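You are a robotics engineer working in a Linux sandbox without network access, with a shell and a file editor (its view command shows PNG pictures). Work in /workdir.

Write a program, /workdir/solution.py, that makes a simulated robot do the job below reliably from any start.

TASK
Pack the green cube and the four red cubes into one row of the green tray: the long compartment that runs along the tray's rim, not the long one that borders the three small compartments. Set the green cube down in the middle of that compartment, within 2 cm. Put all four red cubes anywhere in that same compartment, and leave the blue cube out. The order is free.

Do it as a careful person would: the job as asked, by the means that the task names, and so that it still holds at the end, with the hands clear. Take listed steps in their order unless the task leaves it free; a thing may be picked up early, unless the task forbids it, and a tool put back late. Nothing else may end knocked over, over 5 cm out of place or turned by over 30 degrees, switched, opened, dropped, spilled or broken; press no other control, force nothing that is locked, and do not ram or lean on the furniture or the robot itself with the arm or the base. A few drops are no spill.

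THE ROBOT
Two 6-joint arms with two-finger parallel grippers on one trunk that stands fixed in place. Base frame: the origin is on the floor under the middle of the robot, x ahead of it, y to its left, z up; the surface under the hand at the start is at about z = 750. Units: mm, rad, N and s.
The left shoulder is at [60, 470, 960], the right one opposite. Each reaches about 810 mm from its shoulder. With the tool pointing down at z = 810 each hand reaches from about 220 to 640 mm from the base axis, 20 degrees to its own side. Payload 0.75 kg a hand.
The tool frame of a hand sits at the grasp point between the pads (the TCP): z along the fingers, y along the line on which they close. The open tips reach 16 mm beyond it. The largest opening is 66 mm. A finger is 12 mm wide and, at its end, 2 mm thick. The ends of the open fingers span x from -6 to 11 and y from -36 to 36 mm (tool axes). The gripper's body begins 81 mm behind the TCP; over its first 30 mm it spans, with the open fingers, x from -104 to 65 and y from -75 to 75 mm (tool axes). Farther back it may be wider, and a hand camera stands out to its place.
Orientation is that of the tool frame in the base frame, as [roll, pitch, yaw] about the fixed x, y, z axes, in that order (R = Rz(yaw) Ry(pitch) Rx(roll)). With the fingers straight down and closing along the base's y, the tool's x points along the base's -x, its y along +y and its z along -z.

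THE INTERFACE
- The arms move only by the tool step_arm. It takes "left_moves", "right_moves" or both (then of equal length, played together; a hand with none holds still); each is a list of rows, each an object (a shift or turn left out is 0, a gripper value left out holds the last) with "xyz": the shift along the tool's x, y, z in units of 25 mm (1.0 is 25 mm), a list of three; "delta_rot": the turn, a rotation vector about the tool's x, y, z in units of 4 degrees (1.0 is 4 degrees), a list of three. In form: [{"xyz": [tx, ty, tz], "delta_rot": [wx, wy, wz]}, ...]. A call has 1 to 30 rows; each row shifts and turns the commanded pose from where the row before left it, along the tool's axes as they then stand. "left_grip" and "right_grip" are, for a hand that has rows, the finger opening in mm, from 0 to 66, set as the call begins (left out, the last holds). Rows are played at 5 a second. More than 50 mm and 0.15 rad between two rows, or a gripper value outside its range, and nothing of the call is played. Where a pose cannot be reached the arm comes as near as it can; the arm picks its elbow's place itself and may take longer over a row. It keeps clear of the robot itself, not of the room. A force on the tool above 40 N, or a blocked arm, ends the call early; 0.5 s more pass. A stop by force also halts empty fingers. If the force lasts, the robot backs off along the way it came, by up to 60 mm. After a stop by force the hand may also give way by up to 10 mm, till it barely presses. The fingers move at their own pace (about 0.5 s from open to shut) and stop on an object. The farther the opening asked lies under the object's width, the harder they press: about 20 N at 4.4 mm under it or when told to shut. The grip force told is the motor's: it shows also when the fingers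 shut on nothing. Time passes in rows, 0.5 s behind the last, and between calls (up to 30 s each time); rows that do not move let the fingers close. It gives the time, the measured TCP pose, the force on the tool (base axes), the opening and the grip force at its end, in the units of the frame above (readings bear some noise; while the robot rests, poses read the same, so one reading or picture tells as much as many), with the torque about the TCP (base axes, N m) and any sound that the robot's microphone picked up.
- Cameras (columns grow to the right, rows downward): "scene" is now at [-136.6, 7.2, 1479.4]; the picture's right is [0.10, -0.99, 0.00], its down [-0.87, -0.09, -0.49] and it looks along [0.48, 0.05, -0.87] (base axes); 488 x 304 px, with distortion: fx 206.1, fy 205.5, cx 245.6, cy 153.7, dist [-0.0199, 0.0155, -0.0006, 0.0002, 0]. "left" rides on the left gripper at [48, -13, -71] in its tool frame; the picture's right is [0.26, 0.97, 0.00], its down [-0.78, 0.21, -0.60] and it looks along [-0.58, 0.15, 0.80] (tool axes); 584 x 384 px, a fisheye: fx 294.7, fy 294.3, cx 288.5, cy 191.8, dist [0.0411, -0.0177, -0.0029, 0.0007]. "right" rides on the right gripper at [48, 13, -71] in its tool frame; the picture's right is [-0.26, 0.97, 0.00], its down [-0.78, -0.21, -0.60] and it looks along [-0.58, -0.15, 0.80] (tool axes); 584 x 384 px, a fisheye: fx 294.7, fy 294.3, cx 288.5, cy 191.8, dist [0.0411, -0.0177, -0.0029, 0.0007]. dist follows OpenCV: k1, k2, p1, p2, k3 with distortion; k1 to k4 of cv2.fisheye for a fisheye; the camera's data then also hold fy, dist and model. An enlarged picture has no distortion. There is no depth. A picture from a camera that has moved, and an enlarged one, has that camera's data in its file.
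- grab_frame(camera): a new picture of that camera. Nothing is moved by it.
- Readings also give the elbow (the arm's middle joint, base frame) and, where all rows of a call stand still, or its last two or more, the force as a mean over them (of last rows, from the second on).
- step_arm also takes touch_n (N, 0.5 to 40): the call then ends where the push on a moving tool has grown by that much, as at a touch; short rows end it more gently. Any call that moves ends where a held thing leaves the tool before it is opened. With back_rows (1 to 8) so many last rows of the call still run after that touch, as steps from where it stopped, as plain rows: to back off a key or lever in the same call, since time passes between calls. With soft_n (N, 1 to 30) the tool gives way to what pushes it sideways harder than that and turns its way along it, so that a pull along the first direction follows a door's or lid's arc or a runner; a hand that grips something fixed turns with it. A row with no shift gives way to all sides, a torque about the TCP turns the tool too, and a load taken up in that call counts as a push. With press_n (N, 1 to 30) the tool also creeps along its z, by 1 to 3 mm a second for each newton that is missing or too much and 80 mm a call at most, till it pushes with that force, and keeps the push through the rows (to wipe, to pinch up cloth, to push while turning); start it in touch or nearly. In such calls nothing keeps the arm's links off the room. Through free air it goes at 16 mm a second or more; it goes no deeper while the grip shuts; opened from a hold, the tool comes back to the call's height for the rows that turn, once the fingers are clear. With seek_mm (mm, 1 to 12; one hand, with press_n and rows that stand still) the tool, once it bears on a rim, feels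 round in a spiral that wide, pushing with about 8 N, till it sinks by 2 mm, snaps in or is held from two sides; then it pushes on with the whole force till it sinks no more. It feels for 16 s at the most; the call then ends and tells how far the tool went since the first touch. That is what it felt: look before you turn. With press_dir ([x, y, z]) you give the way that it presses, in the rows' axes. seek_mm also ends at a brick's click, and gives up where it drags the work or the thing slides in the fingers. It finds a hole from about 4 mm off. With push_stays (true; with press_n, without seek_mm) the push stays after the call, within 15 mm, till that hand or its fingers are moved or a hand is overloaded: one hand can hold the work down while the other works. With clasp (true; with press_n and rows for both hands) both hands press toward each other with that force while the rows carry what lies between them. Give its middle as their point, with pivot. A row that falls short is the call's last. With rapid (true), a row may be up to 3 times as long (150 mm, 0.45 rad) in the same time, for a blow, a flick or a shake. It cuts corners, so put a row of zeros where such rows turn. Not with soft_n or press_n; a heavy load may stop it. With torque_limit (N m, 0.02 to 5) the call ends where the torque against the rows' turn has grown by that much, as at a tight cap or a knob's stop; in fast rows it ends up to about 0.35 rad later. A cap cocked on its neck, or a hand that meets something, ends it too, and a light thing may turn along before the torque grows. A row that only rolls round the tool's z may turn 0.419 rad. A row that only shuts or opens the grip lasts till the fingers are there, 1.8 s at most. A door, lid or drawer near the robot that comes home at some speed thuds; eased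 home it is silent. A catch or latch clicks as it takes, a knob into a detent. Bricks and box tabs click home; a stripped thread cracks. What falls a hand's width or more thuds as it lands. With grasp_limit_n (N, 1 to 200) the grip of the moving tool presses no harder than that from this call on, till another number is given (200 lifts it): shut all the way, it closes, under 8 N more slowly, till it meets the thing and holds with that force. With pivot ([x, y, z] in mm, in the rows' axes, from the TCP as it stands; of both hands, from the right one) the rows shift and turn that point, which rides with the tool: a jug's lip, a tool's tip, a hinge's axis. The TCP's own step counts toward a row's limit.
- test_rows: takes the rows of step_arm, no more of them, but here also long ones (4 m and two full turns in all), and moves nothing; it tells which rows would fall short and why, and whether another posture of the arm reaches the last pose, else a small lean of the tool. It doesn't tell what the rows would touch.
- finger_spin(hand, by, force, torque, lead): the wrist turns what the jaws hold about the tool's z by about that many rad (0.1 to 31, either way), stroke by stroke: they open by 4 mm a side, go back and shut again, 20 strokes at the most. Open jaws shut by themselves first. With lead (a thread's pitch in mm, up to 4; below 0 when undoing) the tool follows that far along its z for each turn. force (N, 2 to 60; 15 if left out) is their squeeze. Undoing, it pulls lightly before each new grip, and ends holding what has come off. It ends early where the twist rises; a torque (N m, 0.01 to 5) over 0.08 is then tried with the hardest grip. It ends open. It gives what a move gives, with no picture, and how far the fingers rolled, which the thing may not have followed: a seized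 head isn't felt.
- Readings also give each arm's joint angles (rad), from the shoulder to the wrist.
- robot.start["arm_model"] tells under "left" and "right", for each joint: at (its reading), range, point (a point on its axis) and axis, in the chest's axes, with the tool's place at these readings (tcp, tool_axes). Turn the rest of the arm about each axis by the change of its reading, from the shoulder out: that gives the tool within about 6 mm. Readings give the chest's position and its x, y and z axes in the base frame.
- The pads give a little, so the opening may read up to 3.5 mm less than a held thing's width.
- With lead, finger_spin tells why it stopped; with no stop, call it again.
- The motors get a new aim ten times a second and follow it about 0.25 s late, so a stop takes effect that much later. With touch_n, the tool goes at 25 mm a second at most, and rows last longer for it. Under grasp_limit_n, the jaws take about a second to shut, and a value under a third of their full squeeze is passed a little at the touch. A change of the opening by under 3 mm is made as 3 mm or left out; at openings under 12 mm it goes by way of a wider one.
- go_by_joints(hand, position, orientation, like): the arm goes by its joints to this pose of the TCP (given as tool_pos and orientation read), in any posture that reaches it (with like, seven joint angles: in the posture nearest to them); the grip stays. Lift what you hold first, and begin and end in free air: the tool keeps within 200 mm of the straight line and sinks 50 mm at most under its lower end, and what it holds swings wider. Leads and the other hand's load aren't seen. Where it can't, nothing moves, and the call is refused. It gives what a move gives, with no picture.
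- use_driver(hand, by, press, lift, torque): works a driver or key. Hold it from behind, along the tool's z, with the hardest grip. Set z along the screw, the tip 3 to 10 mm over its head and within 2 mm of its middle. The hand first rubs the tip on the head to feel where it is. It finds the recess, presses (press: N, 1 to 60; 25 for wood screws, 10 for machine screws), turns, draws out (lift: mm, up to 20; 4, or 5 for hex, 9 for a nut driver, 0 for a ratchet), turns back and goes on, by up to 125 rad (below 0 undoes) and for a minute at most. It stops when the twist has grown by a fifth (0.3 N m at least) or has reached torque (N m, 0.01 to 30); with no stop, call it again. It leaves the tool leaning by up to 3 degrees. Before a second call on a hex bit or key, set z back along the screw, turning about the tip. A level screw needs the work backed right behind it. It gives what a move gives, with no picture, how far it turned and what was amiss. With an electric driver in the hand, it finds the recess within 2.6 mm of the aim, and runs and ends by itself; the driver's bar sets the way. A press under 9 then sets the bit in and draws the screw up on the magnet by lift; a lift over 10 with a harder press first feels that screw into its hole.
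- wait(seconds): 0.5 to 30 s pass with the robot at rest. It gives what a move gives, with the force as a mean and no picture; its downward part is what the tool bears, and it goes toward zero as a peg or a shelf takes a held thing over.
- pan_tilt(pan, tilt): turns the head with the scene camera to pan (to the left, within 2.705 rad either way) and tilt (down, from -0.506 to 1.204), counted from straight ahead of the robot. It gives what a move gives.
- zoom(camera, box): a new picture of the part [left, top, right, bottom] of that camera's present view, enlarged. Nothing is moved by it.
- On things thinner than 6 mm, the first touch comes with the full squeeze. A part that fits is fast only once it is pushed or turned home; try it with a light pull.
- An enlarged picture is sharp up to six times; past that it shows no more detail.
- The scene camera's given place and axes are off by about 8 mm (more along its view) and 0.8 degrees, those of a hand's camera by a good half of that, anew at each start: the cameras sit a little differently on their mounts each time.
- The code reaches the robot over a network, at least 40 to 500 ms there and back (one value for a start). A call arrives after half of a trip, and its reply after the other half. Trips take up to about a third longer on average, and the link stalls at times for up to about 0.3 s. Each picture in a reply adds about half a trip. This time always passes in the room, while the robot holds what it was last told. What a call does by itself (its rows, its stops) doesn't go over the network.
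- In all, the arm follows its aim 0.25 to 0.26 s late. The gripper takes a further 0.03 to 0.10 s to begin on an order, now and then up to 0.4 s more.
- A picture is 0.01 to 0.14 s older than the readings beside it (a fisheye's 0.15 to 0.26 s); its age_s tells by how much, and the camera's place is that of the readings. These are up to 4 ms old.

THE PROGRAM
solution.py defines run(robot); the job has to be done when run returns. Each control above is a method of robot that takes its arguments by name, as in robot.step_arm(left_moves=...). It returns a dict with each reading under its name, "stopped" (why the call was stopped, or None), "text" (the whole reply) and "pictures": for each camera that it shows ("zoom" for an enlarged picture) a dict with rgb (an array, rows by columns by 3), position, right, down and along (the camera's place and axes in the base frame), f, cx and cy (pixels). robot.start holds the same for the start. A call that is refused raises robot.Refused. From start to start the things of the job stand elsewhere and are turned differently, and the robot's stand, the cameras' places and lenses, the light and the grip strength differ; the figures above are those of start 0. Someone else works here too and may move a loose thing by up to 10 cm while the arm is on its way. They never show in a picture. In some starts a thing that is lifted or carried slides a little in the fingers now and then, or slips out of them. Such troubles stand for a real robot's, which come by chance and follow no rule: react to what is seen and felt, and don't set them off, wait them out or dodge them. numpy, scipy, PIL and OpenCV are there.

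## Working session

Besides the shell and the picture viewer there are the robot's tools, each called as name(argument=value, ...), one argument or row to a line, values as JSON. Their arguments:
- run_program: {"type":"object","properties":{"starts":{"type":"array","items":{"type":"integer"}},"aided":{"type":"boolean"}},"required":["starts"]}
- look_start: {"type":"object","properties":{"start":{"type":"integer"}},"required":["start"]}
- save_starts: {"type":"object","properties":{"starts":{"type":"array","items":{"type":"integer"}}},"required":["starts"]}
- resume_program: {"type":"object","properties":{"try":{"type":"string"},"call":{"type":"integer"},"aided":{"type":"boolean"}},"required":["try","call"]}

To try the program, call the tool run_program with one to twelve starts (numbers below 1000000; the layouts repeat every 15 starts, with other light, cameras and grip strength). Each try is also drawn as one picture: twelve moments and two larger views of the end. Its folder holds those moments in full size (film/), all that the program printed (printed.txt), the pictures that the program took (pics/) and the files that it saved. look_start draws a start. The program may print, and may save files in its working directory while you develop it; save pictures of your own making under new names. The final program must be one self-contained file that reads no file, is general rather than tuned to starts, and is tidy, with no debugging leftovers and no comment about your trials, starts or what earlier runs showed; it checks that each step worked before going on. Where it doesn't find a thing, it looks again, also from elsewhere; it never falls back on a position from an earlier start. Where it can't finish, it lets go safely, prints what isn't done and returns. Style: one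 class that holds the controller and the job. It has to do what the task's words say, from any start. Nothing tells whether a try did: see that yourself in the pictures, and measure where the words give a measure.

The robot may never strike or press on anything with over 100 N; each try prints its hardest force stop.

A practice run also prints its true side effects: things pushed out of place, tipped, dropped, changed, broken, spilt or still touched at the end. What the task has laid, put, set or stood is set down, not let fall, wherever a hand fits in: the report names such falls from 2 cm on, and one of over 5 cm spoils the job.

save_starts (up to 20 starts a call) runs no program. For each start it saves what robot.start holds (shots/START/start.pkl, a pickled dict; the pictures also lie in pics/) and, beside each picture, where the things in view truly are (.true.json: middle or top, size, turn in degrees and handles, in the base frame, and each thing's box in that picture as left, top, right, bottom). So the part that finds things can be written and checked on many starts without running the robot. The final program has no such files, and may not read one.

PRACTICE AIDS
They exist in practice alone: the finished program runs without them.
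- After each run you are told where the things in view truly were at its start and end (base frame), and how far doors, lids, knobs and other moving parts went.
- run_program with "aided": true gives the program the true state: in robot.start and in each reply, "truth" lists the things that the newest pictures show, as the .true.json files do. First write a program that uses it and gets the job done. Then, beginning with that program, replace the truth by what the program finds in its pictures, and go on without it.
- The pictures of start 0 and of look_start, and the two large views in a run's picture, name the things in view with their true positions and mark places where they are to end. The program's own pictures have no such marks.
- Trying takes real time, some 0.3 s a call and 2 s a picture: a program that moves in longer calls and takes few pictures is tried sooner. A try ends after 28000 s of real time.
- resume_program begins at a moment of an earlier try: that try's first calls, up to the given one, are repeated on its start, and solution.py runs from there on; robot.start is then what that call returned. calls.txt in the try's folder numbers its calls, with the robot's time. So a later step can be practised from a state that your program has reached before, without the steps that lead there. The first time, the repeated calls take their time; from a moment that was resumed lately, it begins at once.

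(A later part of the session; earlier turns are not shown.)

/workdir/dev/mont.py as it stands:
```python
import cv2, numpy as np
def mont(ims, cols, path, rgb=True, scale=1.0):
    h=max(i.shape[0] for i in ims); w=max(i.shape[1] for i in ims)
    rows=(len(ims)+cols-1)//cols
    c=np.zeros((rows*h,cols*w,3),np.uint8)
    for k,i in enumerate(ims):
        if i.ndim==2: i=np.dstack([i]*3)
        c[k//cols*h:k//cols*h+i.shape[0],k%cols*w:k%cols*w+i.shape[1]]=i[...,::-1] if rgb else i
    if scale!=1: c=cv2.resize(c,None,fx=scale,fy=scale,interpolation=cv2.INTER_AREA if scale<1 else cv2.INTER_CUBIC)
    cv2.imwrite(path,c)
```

run_program(
  starts=[0,3,4,6,7,11,14,5],
  aided=true,
)

```text
start 0: the program ran to its end; ended at 325 s after 273 calls; force stops 0; side effects: red cube was dropped, not set down; cube was let fall 4 cm into its place; cube was let fall 6 cm into its place; picture: runs/010_start0/film.png
truly, at the start (base frame, mm): cube middle [285.0, 30.0, 765.0], turned 57.0 degrees; tray's long outer compartment top [421.0, 353.0, 754.0], turned 15.0 degrees; cube middle [426.0, 89.0, 765.0], turned -96.0 degrees; cube middle [424.0, 51.0, 765.0], turned -90.0 degrees; cube middle [424.0, 12.0, 765.0], turned -88.0 degrees; cube middle [426.0, -27.0, 765.0], turned -87.0 degrees; compartment tray middle [440.0, 279.0, 767.0], turned 15.0 degrees; cube middle [570.0, 40.0, 765.0], turned -90.0 degrees; barrel plug middle [650.0, -118.0, 755.0], turned 108.0 degrees; ferrite bead middle [704.0, -95.0, 756.0], turned 110.0 degrees
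truly, at the end (base frame, mm): cube middle [420.0, 354.0, 769.0], turned 104.0 degrees; tray's long outer compartment top [421.0, 353.0, 754.0], turned 15.0 degrees; cube middle [519.0, 381.0, 769.0], turned -75.0 degrees; cube middle [487.0, 356.0, 769.0], turned -81.0 degrees; cube middle [322.0, 328.0, 769.0], turned -75.0 degrees; cube middle [362.0, 348.0, 769.0], turned -10.0 degrees; read key middle [508.0, 562.0, 776.0], slid to -0.0 (shut 0.0, open 2.0); colour reader middle [530.0, 580.0, 765.0], turned -90.0 degrees; compartment tray middle [440.0, 279.0, 767.0], turned 15.0 degrees; sorting board middle [460.0, 810.0, 758.0], turned -90.0 degrees
truly, parts that move: read key slides from 0 (shut) to 2 (open) mm: -0 at the start, -0 to -0 on the way, -0 at the end; turntable key slides from 0 (shut) to 2 (open) mm: -0 at the start, -0 to -0 on the way, -0 at the end; turntable plate turns from 0 (shut) to 360 (open) degrees: 0 at the start, 0 to 0 on the way, 0 at the end
#36 Setback: the cube has left the fingers
#151 Setback: the cube has left the fingers
#265 Setback: the cube has left the fingers
#273 Done: the green cube is in the middle of the row, with the four red ones beside it.

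start 3: the program ran to its end; ended at 301 s after 215 calls; force stops 0; side effects: red cube was dropped, not set down; red cube was dropped, not set down; cube was let fall 6 cm into its place; cube was let fall 6 cm into its place; picture: runs/010_start3/film.png
truly, at the start (base frame, mm): cube middle [239.0, 62.0, 765.0], turned 110.0 degrees; tray's long outer compartment top [515.0, 413.0, 754.0], turned -12.0 degrees; cube middle [476.0, 107.0, 765.0], turned -96.0 degrees; cube middle [474.0, 68.0, 765.0], turned -90.0 degrees; cube middle [474.0, 29.0, 765.0], turned -88.0 degrees; cube middle [476.0, -10.0, 765.0], turned -87.0 degrees; compartment tray middle [498.0, 338.0, 767.0], turned -12.0 degrees; read key middle [558.0, 562.0, 776.0], slid to -0.0 (shut 0.0, open 2.0); cube middle [620.0, 57.0, 765.0], turned -90.0 degrees; colour reader middle [580.0, 580.0, 765.0], turned -90.0 degrees; barrel plug middle [700.0, -118.0, 755.0], turned 108.0 degrees
truly, at the end (base frame, mm): cube middle [507.0, 416.0, 769.0], turned -9.0 degrees; tray's long outer compartment top [515.0, 413.0, 754.0], turned -12.0 degrees; cube middle [613.0, 381.0, 769.0], turned 140.0 degrees; cube middle [633.0, 405.0, 789.0], turned 72.0 degrees; cube middle [575.0, 410.0, 769.0], turned 63.0 degrees; cube middle [476.0, -10.0, 765.0], turned -87.0 degrees; read key middle [558.0, 562.0, 776.0], slid to -0.0 (shut 0.0, open 2.0); colour reader middle [580.0, 580.0, 765.0], turned -90.0 degrees; compartment tray middle [498.0, 338.0, 767.0], turned -12.0 degrees; mug middle [840.0, 470.0, 797.0], turned -70.0 degrees; turntable key middle [754.0, 620.0, 772.0], slid to -0.0 (shut 0.0, open 2.0); turntable plate middle [850.0, 620.0, 784.0], turned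 to 0.0 degrees (shut 0.0, open 360.0); display turntable middle [834.0, 620.0, 765.0], turned -90.0 degrees; fairy light middle [943.0, 229.0, 767.0]; fairy light middle [916.0, 190.0, 767.0]; cube middle [620.0, 57.0, 765.0], turned -90.0 degrees
truly, parts that move: read key slides from 0 (shut) to 2 (open) mm: -0 at the start, -0 to -0 on the way, -0 at the end; turntable key slides from 0 (shut) to 2 (open) mm: -0 at the start, -0 to -0 on the way, -0 at the end; turntable plate turns from 0 (shut) to 360 (open) degrees: 0 at the start, 0 to 0 on the way, 0 at the end
#84 Setback: the cube has left the fingers
#121 Setback: the cube has left the fingers
#154 Setback: the cube has left the fingers
#190 Setback: the cube has left the fingers
#203 Setback: the red one is not where it was
#215 Setback: the red one is not where it was
#215 Not done: a red cube is not in its place; a red cube is not in its place

start 4: the program ran to its end; ended at 385 s after 263 calls; force stops 0; side effects: cube was let fall 4 cm into its place; cube was let fall 3 cm into its place; picture: runs/010_start4/film.png
truly, at the start (base frame, mm): cube middle [295.0, 68.0, 765.0], turned 160.0 degrees; tray's long outer compartment top [592.0, 383.0, 754.0], turned -70.0 degrees; cube middle [526.0, 111.0, 765.0], turned -96.0 degrees; cube middle [524.0, 72.0, 765.0], turned -90.0 degrees; cube middle [524.0, 33.0, 765.0], turned -88.0 degrees; cube middle [526.0, -6.0, 765.0], turned -87.0 degrees; compartment tray middle [520.0, 357.0, 767.0], turned -70.0 degrees; cube middle [670.0, 61.0, 765.0], turned -90.0 degrees
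truly, at the end (base frame, mm): cube middle [584.0, 382.0, 769.0], turned 20.0 degrees; tray's long outer compartment top [591.0, 382.0, 754.0], turned -70.0 degrees; cube middle [559.0, 464.0, 769.0], turned 179.0 degrees; cube middle [617.0, 302.0, 769.0], turned -160.0 degrees; cube middle [615.0, 339.0, 769.0], turned -70.0 degrees; cube middle [566.0, 424.0, 769.0], turned -69.0 degrees; compartment tray middle [519.0, 356.0, 767.0], turned -70.0 degrees; read key middle [608.0, 612.0, 776.0], slid to -0.0 (shut 0.0, open 2.0); colour reader middle [630.0, 630.0, 765.0], turned -90.0 degrees
truly, parts that move: read key slides from 0 (shut) to 2 (open) mm: -0 at the start, -0 to -0 on the way, -0 at the end; turntable key slides from 0 (shut) to 2 (open) mm: -0 at the start, -0 to -0 on the way, -0 at the end; turntable plate turns from 0 (shut) to 360 (open) degrees: 0 at the start, 0 to 0 on the way, 0 at the end
#34 Setback: the cube has left the fingers
#64 Setback: the cube has left the fingers
#101 Setback: the cube has left the fingers
#135 Setback: the cube has left the fingers
#263 Done: the green cube is in the middle of the row, with the four red ones beside it.

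start 6: the program ran to its end; ended at 402 s after 341 calls; force stops 0; side effects: red cube was dropped, not set down; red cube was dropped, not set down; cube was let fall 5 cm into its place; cube was let fall 5 cm into its place; picture: runs/010_start6/film.png
truly, at the start (base frame, mm): cube middle [256.0, 37.0, 765.0], turned 147.0 degrees; tray's long outer compartment top [525.0, -41.0, 754.0], turned 135.0 degrees; cube middle [470.0, -133.0, 765.0], turned -141.0 degrees; cube middle [441.0, -158.0, 765.0], turned -135.0 degrees; cube middle [414.0, -186.0, 765.0], turned -132.0 degrees; cube middle [387.0, -215.0, 765.0], turned -132.0 degrees; cube middle [537.0, -269.0, 765.0], turned -135.0 degrees; compartment tray middle [579.0, 13.0, 767.0], turned 135.0 degrees; barrel plug middle [411.0, -508.0, 755.0], turned 63.0 degrees; ferrite bead middle [467.0, -530.0, 756.0], turned 65.0 degrees; bauble middle [744.0, -465.0, 1032.0], turned -146.0 degrees; bauble middle [733.0, -506.0, 1110.0], turned -137.0 degrees
truly, at the end (base frame, mm): cube middle [526.0, -40.0, 769.0], turned 135.0 degrees; tray's long outer compartment top [525.0, -41.0, 754.0], turned 135.0 degrees; cube middle [587.0, 7.0, 769.0], turned -10.0 degrees; cube middle [466.0, 8.0, 769.0], turned 156.0 degrees; cube middle [597.0, -111.0, 769.0], turned -135.0 degrees; cube middle [561.0, -77.0, 769.0], turned 135.0 degrees; barrel plug middle [411.0, -508.0, 755.0], turned 63.0 degrees; ferrite bead middle [467.0, -530.0, 756.0], turned 65.0 degrees; bauble middle [656.0, -589.0, 1032.0], turned -105.0 degrees; cube middle [537.0, -269.0, 765.0], turned -135.0 degrees; pine cone ornament middle [698.0, -571.0, 878.0], turned -114.0 degrees; bauble middle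 [744.0, -465.0, 1032.0], turned -146.0 degrees; bauble middle [733.0, -506.0, 1110.0], turned -137.0 degrees
truly, parts that move: read key slides from 0 (shut) to 2 (open) mm: -0 at the start, -0 to -0 on the way, -0 at the end; turntable plate turns from 0 (shut) to 360 (open) degrees: 0 at the start, 0 to 0 on the way, 0 at the end
#34 Setback: the cube has left the fingers
#66 Setback: the cube has left the fingers
#106 Setback: the cube has left the fingers
#140 Setback: the cube has left the fingers
#316 Setback: no hand has room to move a cube
#321 Setback: no hand has room to move a cube
#326 Setback: no hand has room to move a cube
#331 Setback: no hand has room to move a cube
#336 Setback: no hand has room to move a cube
#341 Setback: no hand has room to move a cube
#341 Not done: a red cube is not in its place

start 7: the program ran to its end; ended at 456 s after 312 calls; force stops 0; side effects: red cube was dropped, not set down; red cube was dropped, not set down; cube was let fall 7 cm into its place; cube was let fall 7 cm into its place; cube was let fall 4 cm into its place; picture: runs/010_start7/film.png
truly, at the start (base frame, mm): cube middle [294.0, -41.0, 765.0], turned 48.0 degrees; tray's long outer compartment top [410.0, 122.0, 754.0], turned 170.0 degrees; cube middle [479.0, 19.0, 765.0], turned -96.0 degrees; cube middle [477.0, -19.0, 765.0], turned -90.0 degrees; cube middle [477.0, -58.0, 765.0], turned -88.0 degrees; cube middle [480.0, -97.0, 765.0], turned -87.0 degrees; compartment tray middle [424.0, 198.0, 767.0], turned 170.0 degrees
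truly, at the end (base frame, mm): cube middle [420.0, 119.0, 769.0], turned -11.0 degrees; tray's long outer compartment top [410.0, 122.0, 754.0], turned 170.0 degrees; cube middle [501.0, 104.0, 769.0], turned -43.0 degrees; cube middle [457.0, 115.0, 769.0], turned -10.0 degrees; cube middle [304.0, 150.0, 769.0], turned -7.0 degrees; cube middle [390.0, 137.0, 769.0], turned -104.0 degrees; read key middle [508.0, 562.0, 776.0], slid to -0.0 (shut 0.0, open 2.0); colour reader middle [530.0, 580.0, 765.0], turned -90.0 degrees; compartment tray middle [424.0, 198.0, 767.0], turned 170.0 degrees; sorting board middle [460.0, 810.0, 758.0], turned -90.0 degrees
truly, parts that move: read key slides from 0 (shut) to 2 (open) mm: -0 at the start, -0 to -0 on the way, -0 at the end; turntable key slides from 0 (shut) to 2 (open) mm: -0 at the start, -0 to -0 on the way, -0 at the end
#78 Setback: the cube has left the fingers
#108 Setback: the cube has left the fingers
#140 Setback: the cube has left the fingers
#224 Setback: the cube has left the fingers
#312 Done: the green cube is in the middle of the row, with the four red ones beside it.

start 11: the program ran to its end; ended at 510 s after 333 calls; force stops 0; side effects: red cube was dropped, not set down; red cube was dropped, not set down; cube was let fall 6 cm into its place; cube was let fall 6 cm into its place; cube was let fall 3 cm into its place; picture: runs/010_start11/film.png
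truly, at the start (base frame, mm): cube middle [230.0, 19.0, 765.0], turned 154.0 degrees; tray's long outer compartment top [532.0, 272.0, 754.0], turned -84.0 degrees; cube middle [476.0, 72.0, 765.0], turned -96.0 degrees; cube middle [474.0, 34.0, 765.0], turned -90.0 degrees; cube middle [474.0, -6.0, 765.0], turned -88.0 degrees; cube middle [476.0, -44.0, 765.0], turned -87.0 degrees; compartment tray middle [456.0, 264.0, 767.0], turned -84.0 degrees; cube middle [620.0, 22.0, 765.0], turned -90.0 degrees; read key middle [558.0, 512.0, 776.0], slid to -0.0 (shut 0.0, open 2.0)
truly, at the end (base frame, mm): cube middle [518.0, 267.0, 769.0], turned -2.0 degrees; tray's long outer compartment top [533.0, 272.0, 754.0], turned -84.0 degrees; cube middle [543.0, 221.0, 769.0], turned -163.0 degrees; cube middle [547.0, 260.0, 791.0], turned -2.0 degrees; cube middle [517.0, 380.0, 769.0], turned 71.0 degrees; cube middle [526.0, 321.0, 769.0], turned 5.0 degrees; compartment tray middle [456.0, 264.0, 767.0], turned -84.0 degrees; read key middle [558.0, 512.0, 776.0], slid to -0.0 (shut 0.0, open 2.0); colour reader middle [580.0, 530.0, 765.0], turned -90.0 degrees; cube middle [620.0, 22.0, 765.0], turned -90.0 degrees; mug middle [840.0, 420.0, 797.0], turned -70.0 degrees; turntable key middle [754.0, 570.0, 772.0], slid to -0.0 (shut 0.0, open 2.0); fairy light middle [916.0, 140.0, 767.0]; fairy light middle [943.0, 179.0, 767.0]; turntable plate middle [850.0, 570.0, 784.0], turned to 0.0 degrees (shut 0.0, open 360.0); display turntable middle [834.0, 570.0, 765.0], turned -90.0 degrees
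truly, parts that move: read key slides from 0 (shut) to 2 (open) mm: -0 at the start, -0 to -0 on the way, -0 at the end; turntable key slides from 0 (shut) to 2 (open) mm: -0 at the start, -0 to -0 on the way, -0 at the end; turntable plate turns from 0 (shut) to 360 (open) degrees: 0 at the start, 0 to 0 on the way, 0 at the end
#80 Setback: the cube has left the fingers
#113 Setback: the cube has left the fingers
#148 Setback: the cube has left the fingers
#177 Setback: the cube has left the fingers
#273 Setback: the red one is not where it was
#285 Setback: the red one is not where it was
#297 Setback: the red one is not where it was
#309 Setback: the red one is not where it was
#321 Setback: the red one is not where it was
#333 Setback: the red one is not where it was
#333 Not done: a green cube is not in its place; a red cube is not in its place

start 14: the program ran to its end; ended at 578 s after 382 calls; force stops 1, the hardest at 40 N; side effects: tray was pushed out of place; picture: runs/010_start14/film.png
truly, at the start (base frame, mm): cube middle [297.0, 137.0, 765.0], turned 39.0 degrees; tray's long outer compartment top [450.0, 284.0, 754.0], turned 180.0 degrees; cube middle [476.0, 180.0, 765.0], turned -96.0 degrees; cube middle [474.0, 142.0, 765.0], turned -90.0 degrees; cube middle [474.0, 102.0, 765.0], turned -88.0 degrees; cube middle [476.0, 64.0, 765.0], turned -87.0 degrees; compartment tray middle [450.0, 361.0, 767.0], turned 180.0 degrees; cube middle [620.0, 131.0, 765.0], turned -90.0 degrees; read key middle [558.0, 562.0, 776.0], slid to -0.0 (shut 0.0, open 2.0); colour reader middle [580.0, 580.0, 765.0], turned -90.0 degrees; barrel plug middle [700.0, -118.0, 755.0], turned 108.0 degrees
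truly, at the end (base frame, mm): cube middle [227.0, 344.0, 787.0], turned 88.0 degrees; tray's long outer compartment top [344.0, 369.0, 754.0], turned -176.0 degrees; cube middle [395.0, 373.0, 769.0], turned 4.0 degrees; cube middle [282.0, 351.0, 769.0], turned 57.0 degrees; cube middle [219.0, 378.0, 769.0], turned -88.0 degrees; cube middle [253.0, 376.0, 769.0], turned 83.0 degrees; compartment tray middle [339.0, 446.0, 767.0], turned -176.0 degrees; read key middle [558.0, 562.0, 776.0], slid to -0.0 (shut 0.0, open 2.0); colour reader middle [580.0, 580.0, 765.0], turned -90.0 degrees; cube middle [620.0, 131.0, 765.0], turned -90.0 degrees
truly, parts that move: read key slides from 0 (shut) to 2 (open) mm: -0 at the start, -0 to -0 on the way, -0 at the end; turntable key slides from 0 (shut) to 2 (open) mm: -0 at the start, -0 to -0 on the way, -0 at the end; turntable plate turns from 0 (shut) to 360 (open) degrees: 0 at the start, 0 to 0 on the way, 0 at the end
#35 Setback: the cube has left the fingers
#70 Setback: the cube has left the fingers
#100 Setback: the cube has left the fingers
#169 Setback: the cube has left the fingers
#181 Setback: the red one is not where it was
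#248 Setback: the tray one is not where it was
#250 Setback: the left arm was stopped: stopped in row 4 (left hand): the force on the tool passed its limit at 40 N (the readings are from after the stop); the commanded pose is now the measured one
#322 Setback: the green one is not where it was
#334 Setback: the green one is not where it was
#346 Setback: the green one is not where it was
#358 Setback: the green one is not where it was
#370 Setback: the green one is not where it was
#382 Setback: the green one is not where it was
#382 Not done: a green cube is not in its place

start 5: the program ran to its end; ended at 300 s after 225 calls; force stops 0; side effects: cube was let fall 5 cm into its place; cube was let fall 3 cm into its place; picture: runs/010_start5/film.png
truly, at the start (base frame, mm): cube middle [298.0, 9.0, 765.0], turned 29.0 degrees; tray's long outer compartment top [386.0, 378.0, 754.0], turned 92.0 degrees; cube middle [532.0, 69.0, 765.0], turned -96.0 degrees; cube middle [530.0, 31.0, 765.0], turned -90.0 degrees; cube middle [530.0, -8.0, 765.0], turned -88.0 degrees; cube middle [533.0, -47.0, 765.0], turned -87.0 degrees; compartment tray middle [463.0, 381.0, 767.0], turned 92.0 degrees; cube middle [677.0, 20.0, 765.0], turned -90.0 degrees; barrel plug middle [700.0, -68.0, 755.0], turned 108.0 degrees
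truly, at the end (base frame, mm): cube middle [380.0, 377.0, 769.0], turned 92.0 degrees; tray's long outer compartment top [386.0, 378.0, 754.0], turned 92.0 degrees; cube middle [398.0, 260.0, 769.0], turned 20.0 degrees; cube middle [530.0, 31.0, 765.0], turned -90.0 degrees; cube middle [530.0, -8.0, 765.0], turned -88.0 degrees; cube middle [407.0, 371.0, 798.0], turned -178.0 degrees; compartment tray middle [463.0, 381.0, 767.0], turned 92.0 degrees; read key middle [558.0, 612.0, 776.0], slid to -0.0 (shut 0.0, open 2.0); colour reader middle [580.0, 630.0, 765.0], turned -90.0 degrees; mug middle [840.0, 520.0, 797.0], turned -70.0 degrees; turntable key middle [754.0, 670.0, 772.0], slid to -0.0 (shut 0.0, open 2.0)
truly, parts that move: read key slides from 0 (shut) to 2 (open) mm: -0 at the start, -0 to -0 on the way, -0 at the end; turntable key slides from 0 (shut) to 2 (open) mm: -0 at the start, -0 to -0 on the way, -0 at the end
#78 Setback: the cube has left the fingers
#96 Setback: the left hand stays 9 mm off its goal
#170 Setback: the cube has left the fingers
#181 Setback: the red one is not where it was
#192 Setback: the red one is not where it was
#203 Setback: the red one is not where it was
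#214 Setback: the red one is not where it was
#225 Setback: the red one is not where it was
#225 Not done: a red cube is not in its place; a red cube is not in its place; a red cube is not in its place
```

```bash
cd /workdir; for d in runs/010_*; do echo $d; grep -E '^>> (ODD|FAULT)' $d/trace.txt | uniq | cut -c1-150; done; grep -n -B32 -A8 'the tray one is not' runs/010_start14/trace.txt | cut -c1-190
```

```text
runs/010_start0
>> FAULT drop divider [-20.8  30.8]
>> ODD truth [(372.0, 267.0, 769.0, -12.0, 90)]
>> ODD truth [(372.0, 267.0, 769.0, 76.0, 90)]
>> ODD truth [(419.0, 354.0, 769.0, 72.0, 90)]
>> FAULT drop divider [46.5 47.6]
>> ODD truth [(419.0, 354.0, 769.0, 71.0, 90)]
>> ODD truth [(419.0, 354.0, 769.0, 94.0, 90)]
>> FAULT drop divider [-33.6  44.4]
>> ODD truth [(362.0, 348.0, 769.0, -10.0, 90), (420.0, 354.0, 769.0, 104.0, 90)]
runs/010_start11
>> FAULT drop cube [20.3 56.4]
>> ODD truth [(542.0, 222.0, 769.0, -116.0, 90)]
>> FAULT drop rim [-39.1 109.1]
>> ODD truth [(543.0, 221.0, 769.0, 171.0, 90), (547.0, 260.0, 791.0, -2.0, 54)]
>> FAULT drop cube [-5.4 69.7]
>> ODD truth [(455.0, 283.0, 769.0, -145.0, 180), (543.0, 221.0, 769.0, 175.0, 90), (547.0, 260.0, 791.0, -2.0, 55)]
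>> FAULT drop divider [-111.2   52.2]
>> ODD truth [(543.0, 221.0, 769.0, -168.0, 90), (547.0, 260.0, 791.0, -2.0, 55)]
>> ODD truth [(543.0, 221.0, 769.0, -163.0, 90), (547.0, 260.0, 791.0, -2.0, 55)]
runs/010_start14
>> FAULT drop rim [  9.4 122.6]
>> FAULT drop divider [-62.4  32.3]
>> ODD truth [(559.0, 347.0, 769.0, -7.0, 90)]
>> FAULT drop divider [-82.8  32. ]
>> ODD truth [(495.0, 272.0, 769.0, -110.0, 90), (561.0, 348.0, 769.0, -6.0, 90)]
>> ODD truth [(495.0, 272.0, 769.0, 105.0, 90), (561.0, 348.0, 769.0, -6.0, 90)]
>> FAULT drop cube [-35.3  97.7]
>> ODD truth [(494.0, 272.0, 769.0, -170.0, 90), (498.0, 261.0, 800.0, 90.0, 2), (561.0, 348.0, 769.0, -6.0, 90)]
>> ODD truth [(494.0, 272.0, 769.0, -164.0, 90), (498.0, 261.0, 800.0, 90.0, 2), (561.0, 348.0, 769.0, -6.0, 90)]
>> ODD truth [(234.0, 343.0, 789.0, 86.0, 94), (283.0, 351.0, 769.0, 49.0, 90), (431.0, 512.0, 769.0, 30.0, 90)]
>> ODD truth [(227.0, 344.0, 787.0, 88.0, 93), (282.0, 351.0, 769.0, 57.0, 90), (395.0, 373.0, 769.0, 4.0, 90)]
runs/010_start3
>> FAULT drop cube [11.6 77. ]
>> ODD truth [(624.0, 389.0, 769.0, 139.0, 180)]
>> FAULT drop cube [111.5  89.9]
>> ODD truth [(613.0, 381.0, 769.0, 140.0, 180), (633.0, 405.0, 789.0, 72.0, 46)]
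>> FAULT drop rim [ 31.9 119.1]
>> ODD truth [(613.0, 381.0, 769.0, 140.0, 180), (629.0, 471.0, 765.0, 96.0, 90), (633.0, 405.0, 789.0, 72.0, 46)]
>> FAULT drop cube [-9.5 62.2]
>> ODD truth [(613.0, 381.0, 769.0, 140.0, 180), (633.0, 405.0, 789.0, 72.0, 46)]
runs/010_start4
>> FAULT drop divider [ 2.7 36.1]
>> ODD truth [(531.0, 329.0, 769.0, -159.0, 90)]
>> FAULT drop rim [  7.2 104. ]
>> FAULT drop rim [-120.   107.8]
>> ODD truth [(560.0, 465.0, 769.0, 179.0, 180)]
>> FAULT drop divider [78.1 46.7]
>> ODD truth [(560.0, 465.0, 769.0, 179.0, 180), (618.0, 302.0, 769.0, -73.0, 90)]
>> ODD truth [(560.0, 465.0, 769.0, 179.0, 180), (618.0, 302.0, 769.0, -159.0, 90)]
>> ODD truth [(560.0, 465.0, 769.0, 179.0, 180), (618.0, 302.0, 769.0, -167.0, 90)]
>> ODD truth [(559.0, 464.0, 769.0, 179.0, 180), (617.0, 302.0, 769.0, -160.0, 90)]
runs/010_start5
>> FAULT drop rim [-97.6 106.6]
>> ODD truth [(398.0, 260.0, 769.0, -43.0, 90)]
>> FAULT drop cube [-15.4  78.3]
>> ODD truth [(398.0, 260.0, 769.0, 20.0, 90), (407.0, 371.0, 798.0, -178.0, 91)]
runs/010_start6
>> FAULT drop rim [ 41.2 126.2]
>> ODD truth [(446.0, -51.0, 765.0, -45.0, 90)]
>> FAULT drop divider [-54.9  37. ]
>> ODD truth [(582.0, 7.0, 769.0, -16.0, 90)]
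>> FAULT drop divider [22.5 38.4]
>> ODD truth [(496.0, 87.0, 769.0, -104.0, 90), (587.0, 7.0, 769.0, -10.0, 90)]
>> FAULT drop divider [99.3 43.2]
>> ODD truth [(466.0, 8.0, 769.0, 156.0, 90), (496.0, 87.0, 769.0, -104.0, 90), (587.0, 7.0, 769.0, -10.0, 90)]
>> ODD truth [(297.0, 16.0, 765.0, -165.0, 90), (466.0, 8.0, 769.0, 156.0, 90), (587.0, 7.0, 769.0, -10.0, 90)]
>> ODD truth [(466.0, 8.0, 769.0, 156.0, 90), (526.0, -40.0, 769.0, 135.0, 90), (587.0, 7.0, 769.0, -10.0, 90)]
runs/010_start7
>> FAULT drop divider [-36.9  36.3]
>> ODD truth [(501.0, 192.0, 769.0, -109.0, 90)]
>> FAULT drop cube [ 4.7 86.1]
>> ODD truth [(501.0, 104.0, 769.0, -43.0, 180)]
>> FAULT drop cube [10.4 70.8]
>> ODD truth [(389.0, 131.0, 769.0, -101.0, 90), (501.0, 104.0, 769.0, -43.0, 180)]
>> FAULT drop cube [36.1 84.2]
>> ODD truth [(304.0, 150.0, 769.0, -7.0, 180), (390.0, 137.0, 769.0, -104.0, 90), (501.0, 104.0, 769.0, -43.0, 180)]
178-        mv#215 l [394.7 294.1 803.9] miss [ 0.8  0.3 -0.4] [0.1 0.2 0.4] F [-0.7  1.5  4.6] w 28.9
179-        mv#216 l [394.7 294.1 791.9] miss [ 0.3 -1.1  1.2] [-0.1 -0.1 -0.1] F [ 3.6 -1.4  5.4] w 28.9
180-        mv#217 l [394.7 294.1 781.9] miss [-1.1 -0.2  0.3] [-0.1 -0.1 -0.4] F [ 2.7 -1.5  5.8] w 28.9
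181-        mv#218 l [394.7 294.1 775.9] miss [-1.2  0.6  0.1] [ 0.1  0.  -0.2] F [-3.5  2.5  7.4] w 28.9
182-    grip#219 38.0 -> 38.0 0.1 [393.5 295.2 774.8]
183-        mv#220 l [396.4 293.4 788.5] miss [ -5.5   3.3 -12.8] [0.9 1.6 0.3] F [ 3.1 -2.7 -8.7] w 38.0
184-        mv#221 l [396.4 293.4 804.5] miss [-1.5  1.2 -0.8] [ 0.2  0.5 -0.1] F [-1.2  0.9 -9.4] w 38.0
185-        mv#222 l [393.5 295.2 843. ] miss [-0.3  1.6 -0.3] [ 0.  -0.6 -0. ] F [-0.7  0.9 -8.8] w 38.0
186-        mv#225 l [300. 520. 970.] miss [-3.3 -0.6 -2.9] [-0.   0.6 -0.1] F [ 0.7 -1.9 -7.9] w 38.0
187-SURVEY#230 t=341 tray [444.9 373.5] -179.2 gT[-76.8  88.8] rT[-111.    14.3] rT[53.8 76.8] rT[103.6  75.5] rT[-20.4  96.1] b[618.4 144.7]
188->> ODD truth [(494.0, 272.0, 769.0, -164.0, 90), (498.0, 261.0, 800.0, 90.0, 2), (561.0, 348.0, 769.0, -6.0, 90)]
189-  PICK red left@[556.  360.9] hd-6 lean12 bank0 d465 op66.0 c3.6
190-    grip#231 66.0 -> 65.7 0.2 [298.  520.1 968.8]
191-        mv#233 l [542.3 362.2 873.8] miss [ 1.9 -0.1  0.6] [ 0.  -0.2  0. ] F [-16.2   3.9  -0.9] w 65.7
192-      fit#234 tray [-1.1  0.1 -0.3] [ 0.1 -0.  -0.1] t52/52 g0/15 r40/42 r0/0 r0/0 r0/0 b21/21
193-        mv#235 l [553.9 361.4 818.8] miss [-1.9 -0.7 -0.4] [ 0.3  0.2 -0.4] F [-15.8   3.6   2.7] w 65.7
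194-      fit#236 tray [ 0.  0. -0.] [-0.   0.1  0. ] t37/37 g0/19 r42/42 r0/0 r0/0 r0/0 b0/0
195-        mv#237 l [553.9 361.3 806.8] miss [ 2.3 -0.9  1.5] [-0.  -0.4 -0.1] F [-7.9  0.8  3.7] w 65.7
196-        mv#238 l [553.9 361.3 794.8] miss [ 3.7 -0.7  2.2] [-0.4 -0.5  0.3] F [ 2.8 -0.9  5. ] w 65.7
197-        mv#239 l [553.9 361.3 794.8] miss [ 0.2  1.7 -1. ] [0.2 0.1 0.2] F [3.2 0.5 2.8] w 65.7
198-        mv#240 l [553.9 361.3 784.8] miss [-0.2  0.3  1.3] [-0.1  0.2 -0.1] F [ 2.6 -0.6  5.9] w 65.7
199-        mv#241 l [553.9 361.3 778.8] miss [ 0.5 -0.2  0.1] [ 0.1 -0.3 -0.1] F [2.6 0.2 5.2] w 65.7
200-    grip#242 0 -> 33.1 33.2 [553.8 359.8 778.4]
201-        mv#243 l [557.1 359.  793.2] miss [ -5.1   1.6 -14.4] [ 0.5  1.6 -0. ] F [ 7.2 -1.1 -5.1] w 33.1
202-        mv#244 l [557.1 359.  809.2] miss [ -4.    1.  -10.3] [ 0.2  1.1 -0.1] F [ 12.2  -2.1 -11.4] w 33.1
203-        mv#245 l [553.8 359.8 843. ] miss [-2.2 -0.2 -3.4] [ 0.1  0.6 -0. ] F [  0.    0.3 -11.8] w 33.1
204-  PUT final left@[562.9 298.7] hd1 lean12 bank0 d491 op34.0 c15.4
205-        mv#246 l [560.8 298.7 846.8] miss [ 4.5 -1.3 23.9] [-0.  -2.2 -0.4] F [-16.    8.5  -0.8] w 33.1
206-        mv#247 l [560.8 298.7 846.8] miss [ 3.  -2.3  4.1] [-0.1 -0.8 -0.2] F [-1.6  0.3  4.2] w 33.1
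207-      fit#248 red [-2.4 -1.2  0.9] [-0.5 11.9 -0.4] r18/40
208-      load [ 0.  0. 10.]
209-      fit#248 tray [ 0.1  0.  -0. ] [ 0. -0.  0.] t0/45 g0/0 r0/0 r0/0 r0/0 b0/42
210:>> Setback: the tray one is not where it was
211->> Setback: the left arm was stopped: stopped in row 4 (left hand): the force on the tool passed its limit at 40 N (the readings are from after the stop); the commanded pose is now the m
212-        mv#251 l [290. 520. 850.] miss [ 4.8 -3.7 -3.8] [-0.2  0.4 -0. ] F [11.4  1.4 -4.9] w 33.4
213-SURVEY#256 t=385 tray [333.1 457. ] -175.7 gT[104.8 100.1] rT[-95.6 -60.8] rT[62.9 91.9] rT[123.8  63.8] b[618.5 144.7]
214->> ODD truth [(234.0, 343.0, 789.0, 86.0, 94), (283.0, 351.0, 769.0, 49.0, 90), (431.0, 512.0, 769.0, 30.0, 90)]
215-  PUT final left@[389.6 384.5] hd-86 lean12 bank0 d329 op38.0 c0.5
216-        mv#259 l [389.5 386.6 846.8] miss [ 0.5 -0.4 -0.2] [ 0.2 -0.1  0.1] F [-11.3   2.7   0.5] w 33.4
217-      fit#260 red [0. 0. 0.] [0. 0. 0.] r0/37
218-      load [ 0.  0. 10.]
```

View /workdir/runs/010_start14/film.png

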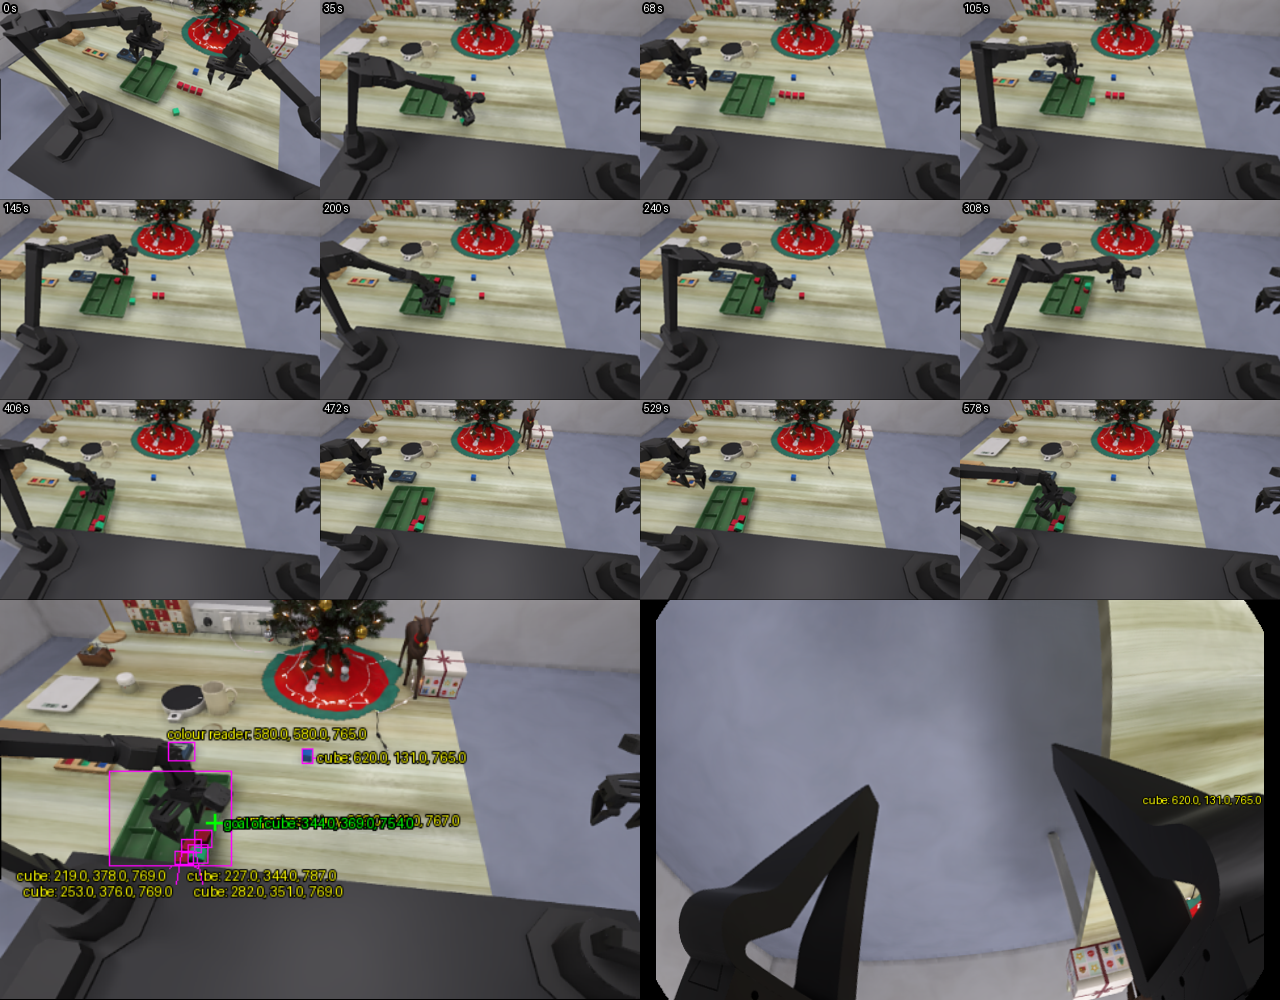

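```bash
cd /workdir/dev; cat sub.py; cat t_plan.py; cat t_survey.py | head -40
```

```text
def sub(f,pairs):
    s=open(f).read()
    for a,b in pairs:
        assert s.count(a)==1,(f,a,s.count(a))
        s=s.replace(a,b)
    open(f,'w').write(s)
def between(f,a,b,new):
    s=open(f).read(); i=s.index(a); j=s.index(b,i)
    open(f,'w').write(s[:i]+new+s[j:])
from prog import *
import pickle,time,json,sys
np.set_printoptions(suppress=True, precision=0, linewidth=160)
def st(s): return '%s@%s hd%.0f ln%.0f b%.0f d%.0f op%.0f c%.1f' % (s.arm.name[0], s.place[:2, 3], wrap(heading(s.place) + s.twist) / DEGREE, s.lean / DEGREE, s.bank / DEGREE, np.linalg.norm(wrist_offset(s.arm, tool_at(s.place, s))), s.opening, s.cost)
for n in map(int,sys.argv[1:]) if sys.argv[1:] else range(15):
    T=json.load(open(f'../shots/{n}/pics/000_scene.true.json'))['things']
    for c in ['left','right']: T+=[t for t in json.load(open(f'../shots/{n}/pics/000_{c}.true.json'))['things'] if not any(t.get('centre')==u.get('centre') for u in T)]
    P=Packer(Record(start=pickle.load(open(f'../shots/{n}/start.pkl','rb'))))
    t=[t for t in T if t['name']=='compartment tray'][0]
    P.tray=on_table('tray',upright(*t['centre'][:2],750,t['yaw']*DEGREE),1,1)
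    C=sorted([t for t in T if t['name']=='cube'],key=lambda t:t['centre'][0])
    P.cubes=[on_table(k,upright(*c['centre'],c['yaw']*DEGREE),1,1) for k,c in zip(['green']+['red']*4+['blue'],C)]
    P.table=Record(pose=make_pose((0,0,1500),[[0,-1,0],[-1,0,0],[0,0,-1]]),model=None,focal=np.full(2,720.),centre=np.array([620,800]),bare=np.ones((700,1100)))
    print('layout',n)
    for k in range(14):
        if not misplaced(P.tray,P.cubes): break
        t0=time.time(); m=P.choose()
        if m.cost==np.inf: print('  STUCK'); break
        print('  ',m.cube.kind[0],st(m.grasp),'->',st(m.release),to_local(P.tray.pose,m.release.place[:3,3])[0].round() if m.final else 'relay','%.1f'%m.cost,'%.1fs'%(time.time()-t0))
        m.cube.pose=m.release.place
from core import *
import pickle,glob,time,sys,json
from mont import mont
np.set_printoptions(suppress=True, precision=2, linewidth=160)
def truth(n):
    th={}
    for c in ['scene','left','right']:
        for t in json.load(open(f'../shots/{n%15}/pics/000_{c}.true.json'))['things']:
            if t['name'] in('cube','compartment tray'): th[tuple(t['centre'])]=t
    return list(th.values())
def draw(view,things,cam=None):
    im=np.clip(view.rgb,0,255).astype(np.uint8).copy()
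    cam=view.pose if cam is None else cam
    e=visible_edges(view,cam,things,[t.pose for t in things],cam[:3,3]); o,f,s=measure_edges(view,e,3)
    for q,k,oo,ff,ss in zip(e.pixels,e.kinds,o,f,s):
        if np.abs(q).max()<3000: cv2.circle(im,tuple(np.round(q).astype(int)),1,(90,90,255) if not ss else ((255,255,0) if k==CONTOUR else (0,255,255)) if ff and abs(oo)<1.6 else (255,0,255),-1)
    return im
def survey(L):
    views=[make_view(l['pic']) for l in L if l['tag']=='tile']
    v=top_view(views,NEAR_AREA)
    r=find_tray(v,np.diag(np.r_[[8]*3,[.014]*3]**2))
    for w in views: w.pose=nudge(w.pose,r.camera,v.pose[:3,3])
    v=top_view(views,NEAR_AREA); r2=find_tray(v,FIXED)
    tray=on_table('tray',r2.poses[0],.7,.004)
    cubes=find_cubes(v,tray,COUNTS,[])
    return v,r,r2,tray,cubes
if __name__=='__main__':
    ims=[]
    for d in sorted(glob.glob('../runs/005_*/log.pkl')):
        st,L=pickle.load(open(d,'rb')); n=int(d.split('start')[1].split('/')[0]); t0=time.time()
        v,r,r2,tray,cubes=survey(L)
        T=truth(n); tt=[t for t in T if t['name']!='cube'][0]; Tt=upright(*tt['centre'][:2],750,tt['yaw']*DEGREE)
        print(n,'%.1fs'%(time.time()-t0),r.camera[:3],r.camera[3:]/DEGREE,r2.share,r2.seen,r2.ridges,'tray err',tray.pose[:2,3]-Tt[:2,3],wrap(heading(tray.pose)-heading(Tt))/DEGREE)
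        D=Tt@np.linalg.inv(tray.pose); out=[]
        for c in cubes:
            p=D@c.pose; t=min([t for t in T if t['name']=='cube'],key=lambda t:np.linalg.norm(p[:3,3]-t['centre']))
            out.append('%s %s %.0f'%(c.kind[0],np.round(p[:2,3]-t['centre'][:2],1),((heading(p)/DEGREE-t['yaw'])+45)%90-45))
        print('    ',out)
        ims.append(draw(v,[tray]+cubes)[60:,100:900])
    mont(ims[:6],3,'../pics/t.png',scale=.8)
```

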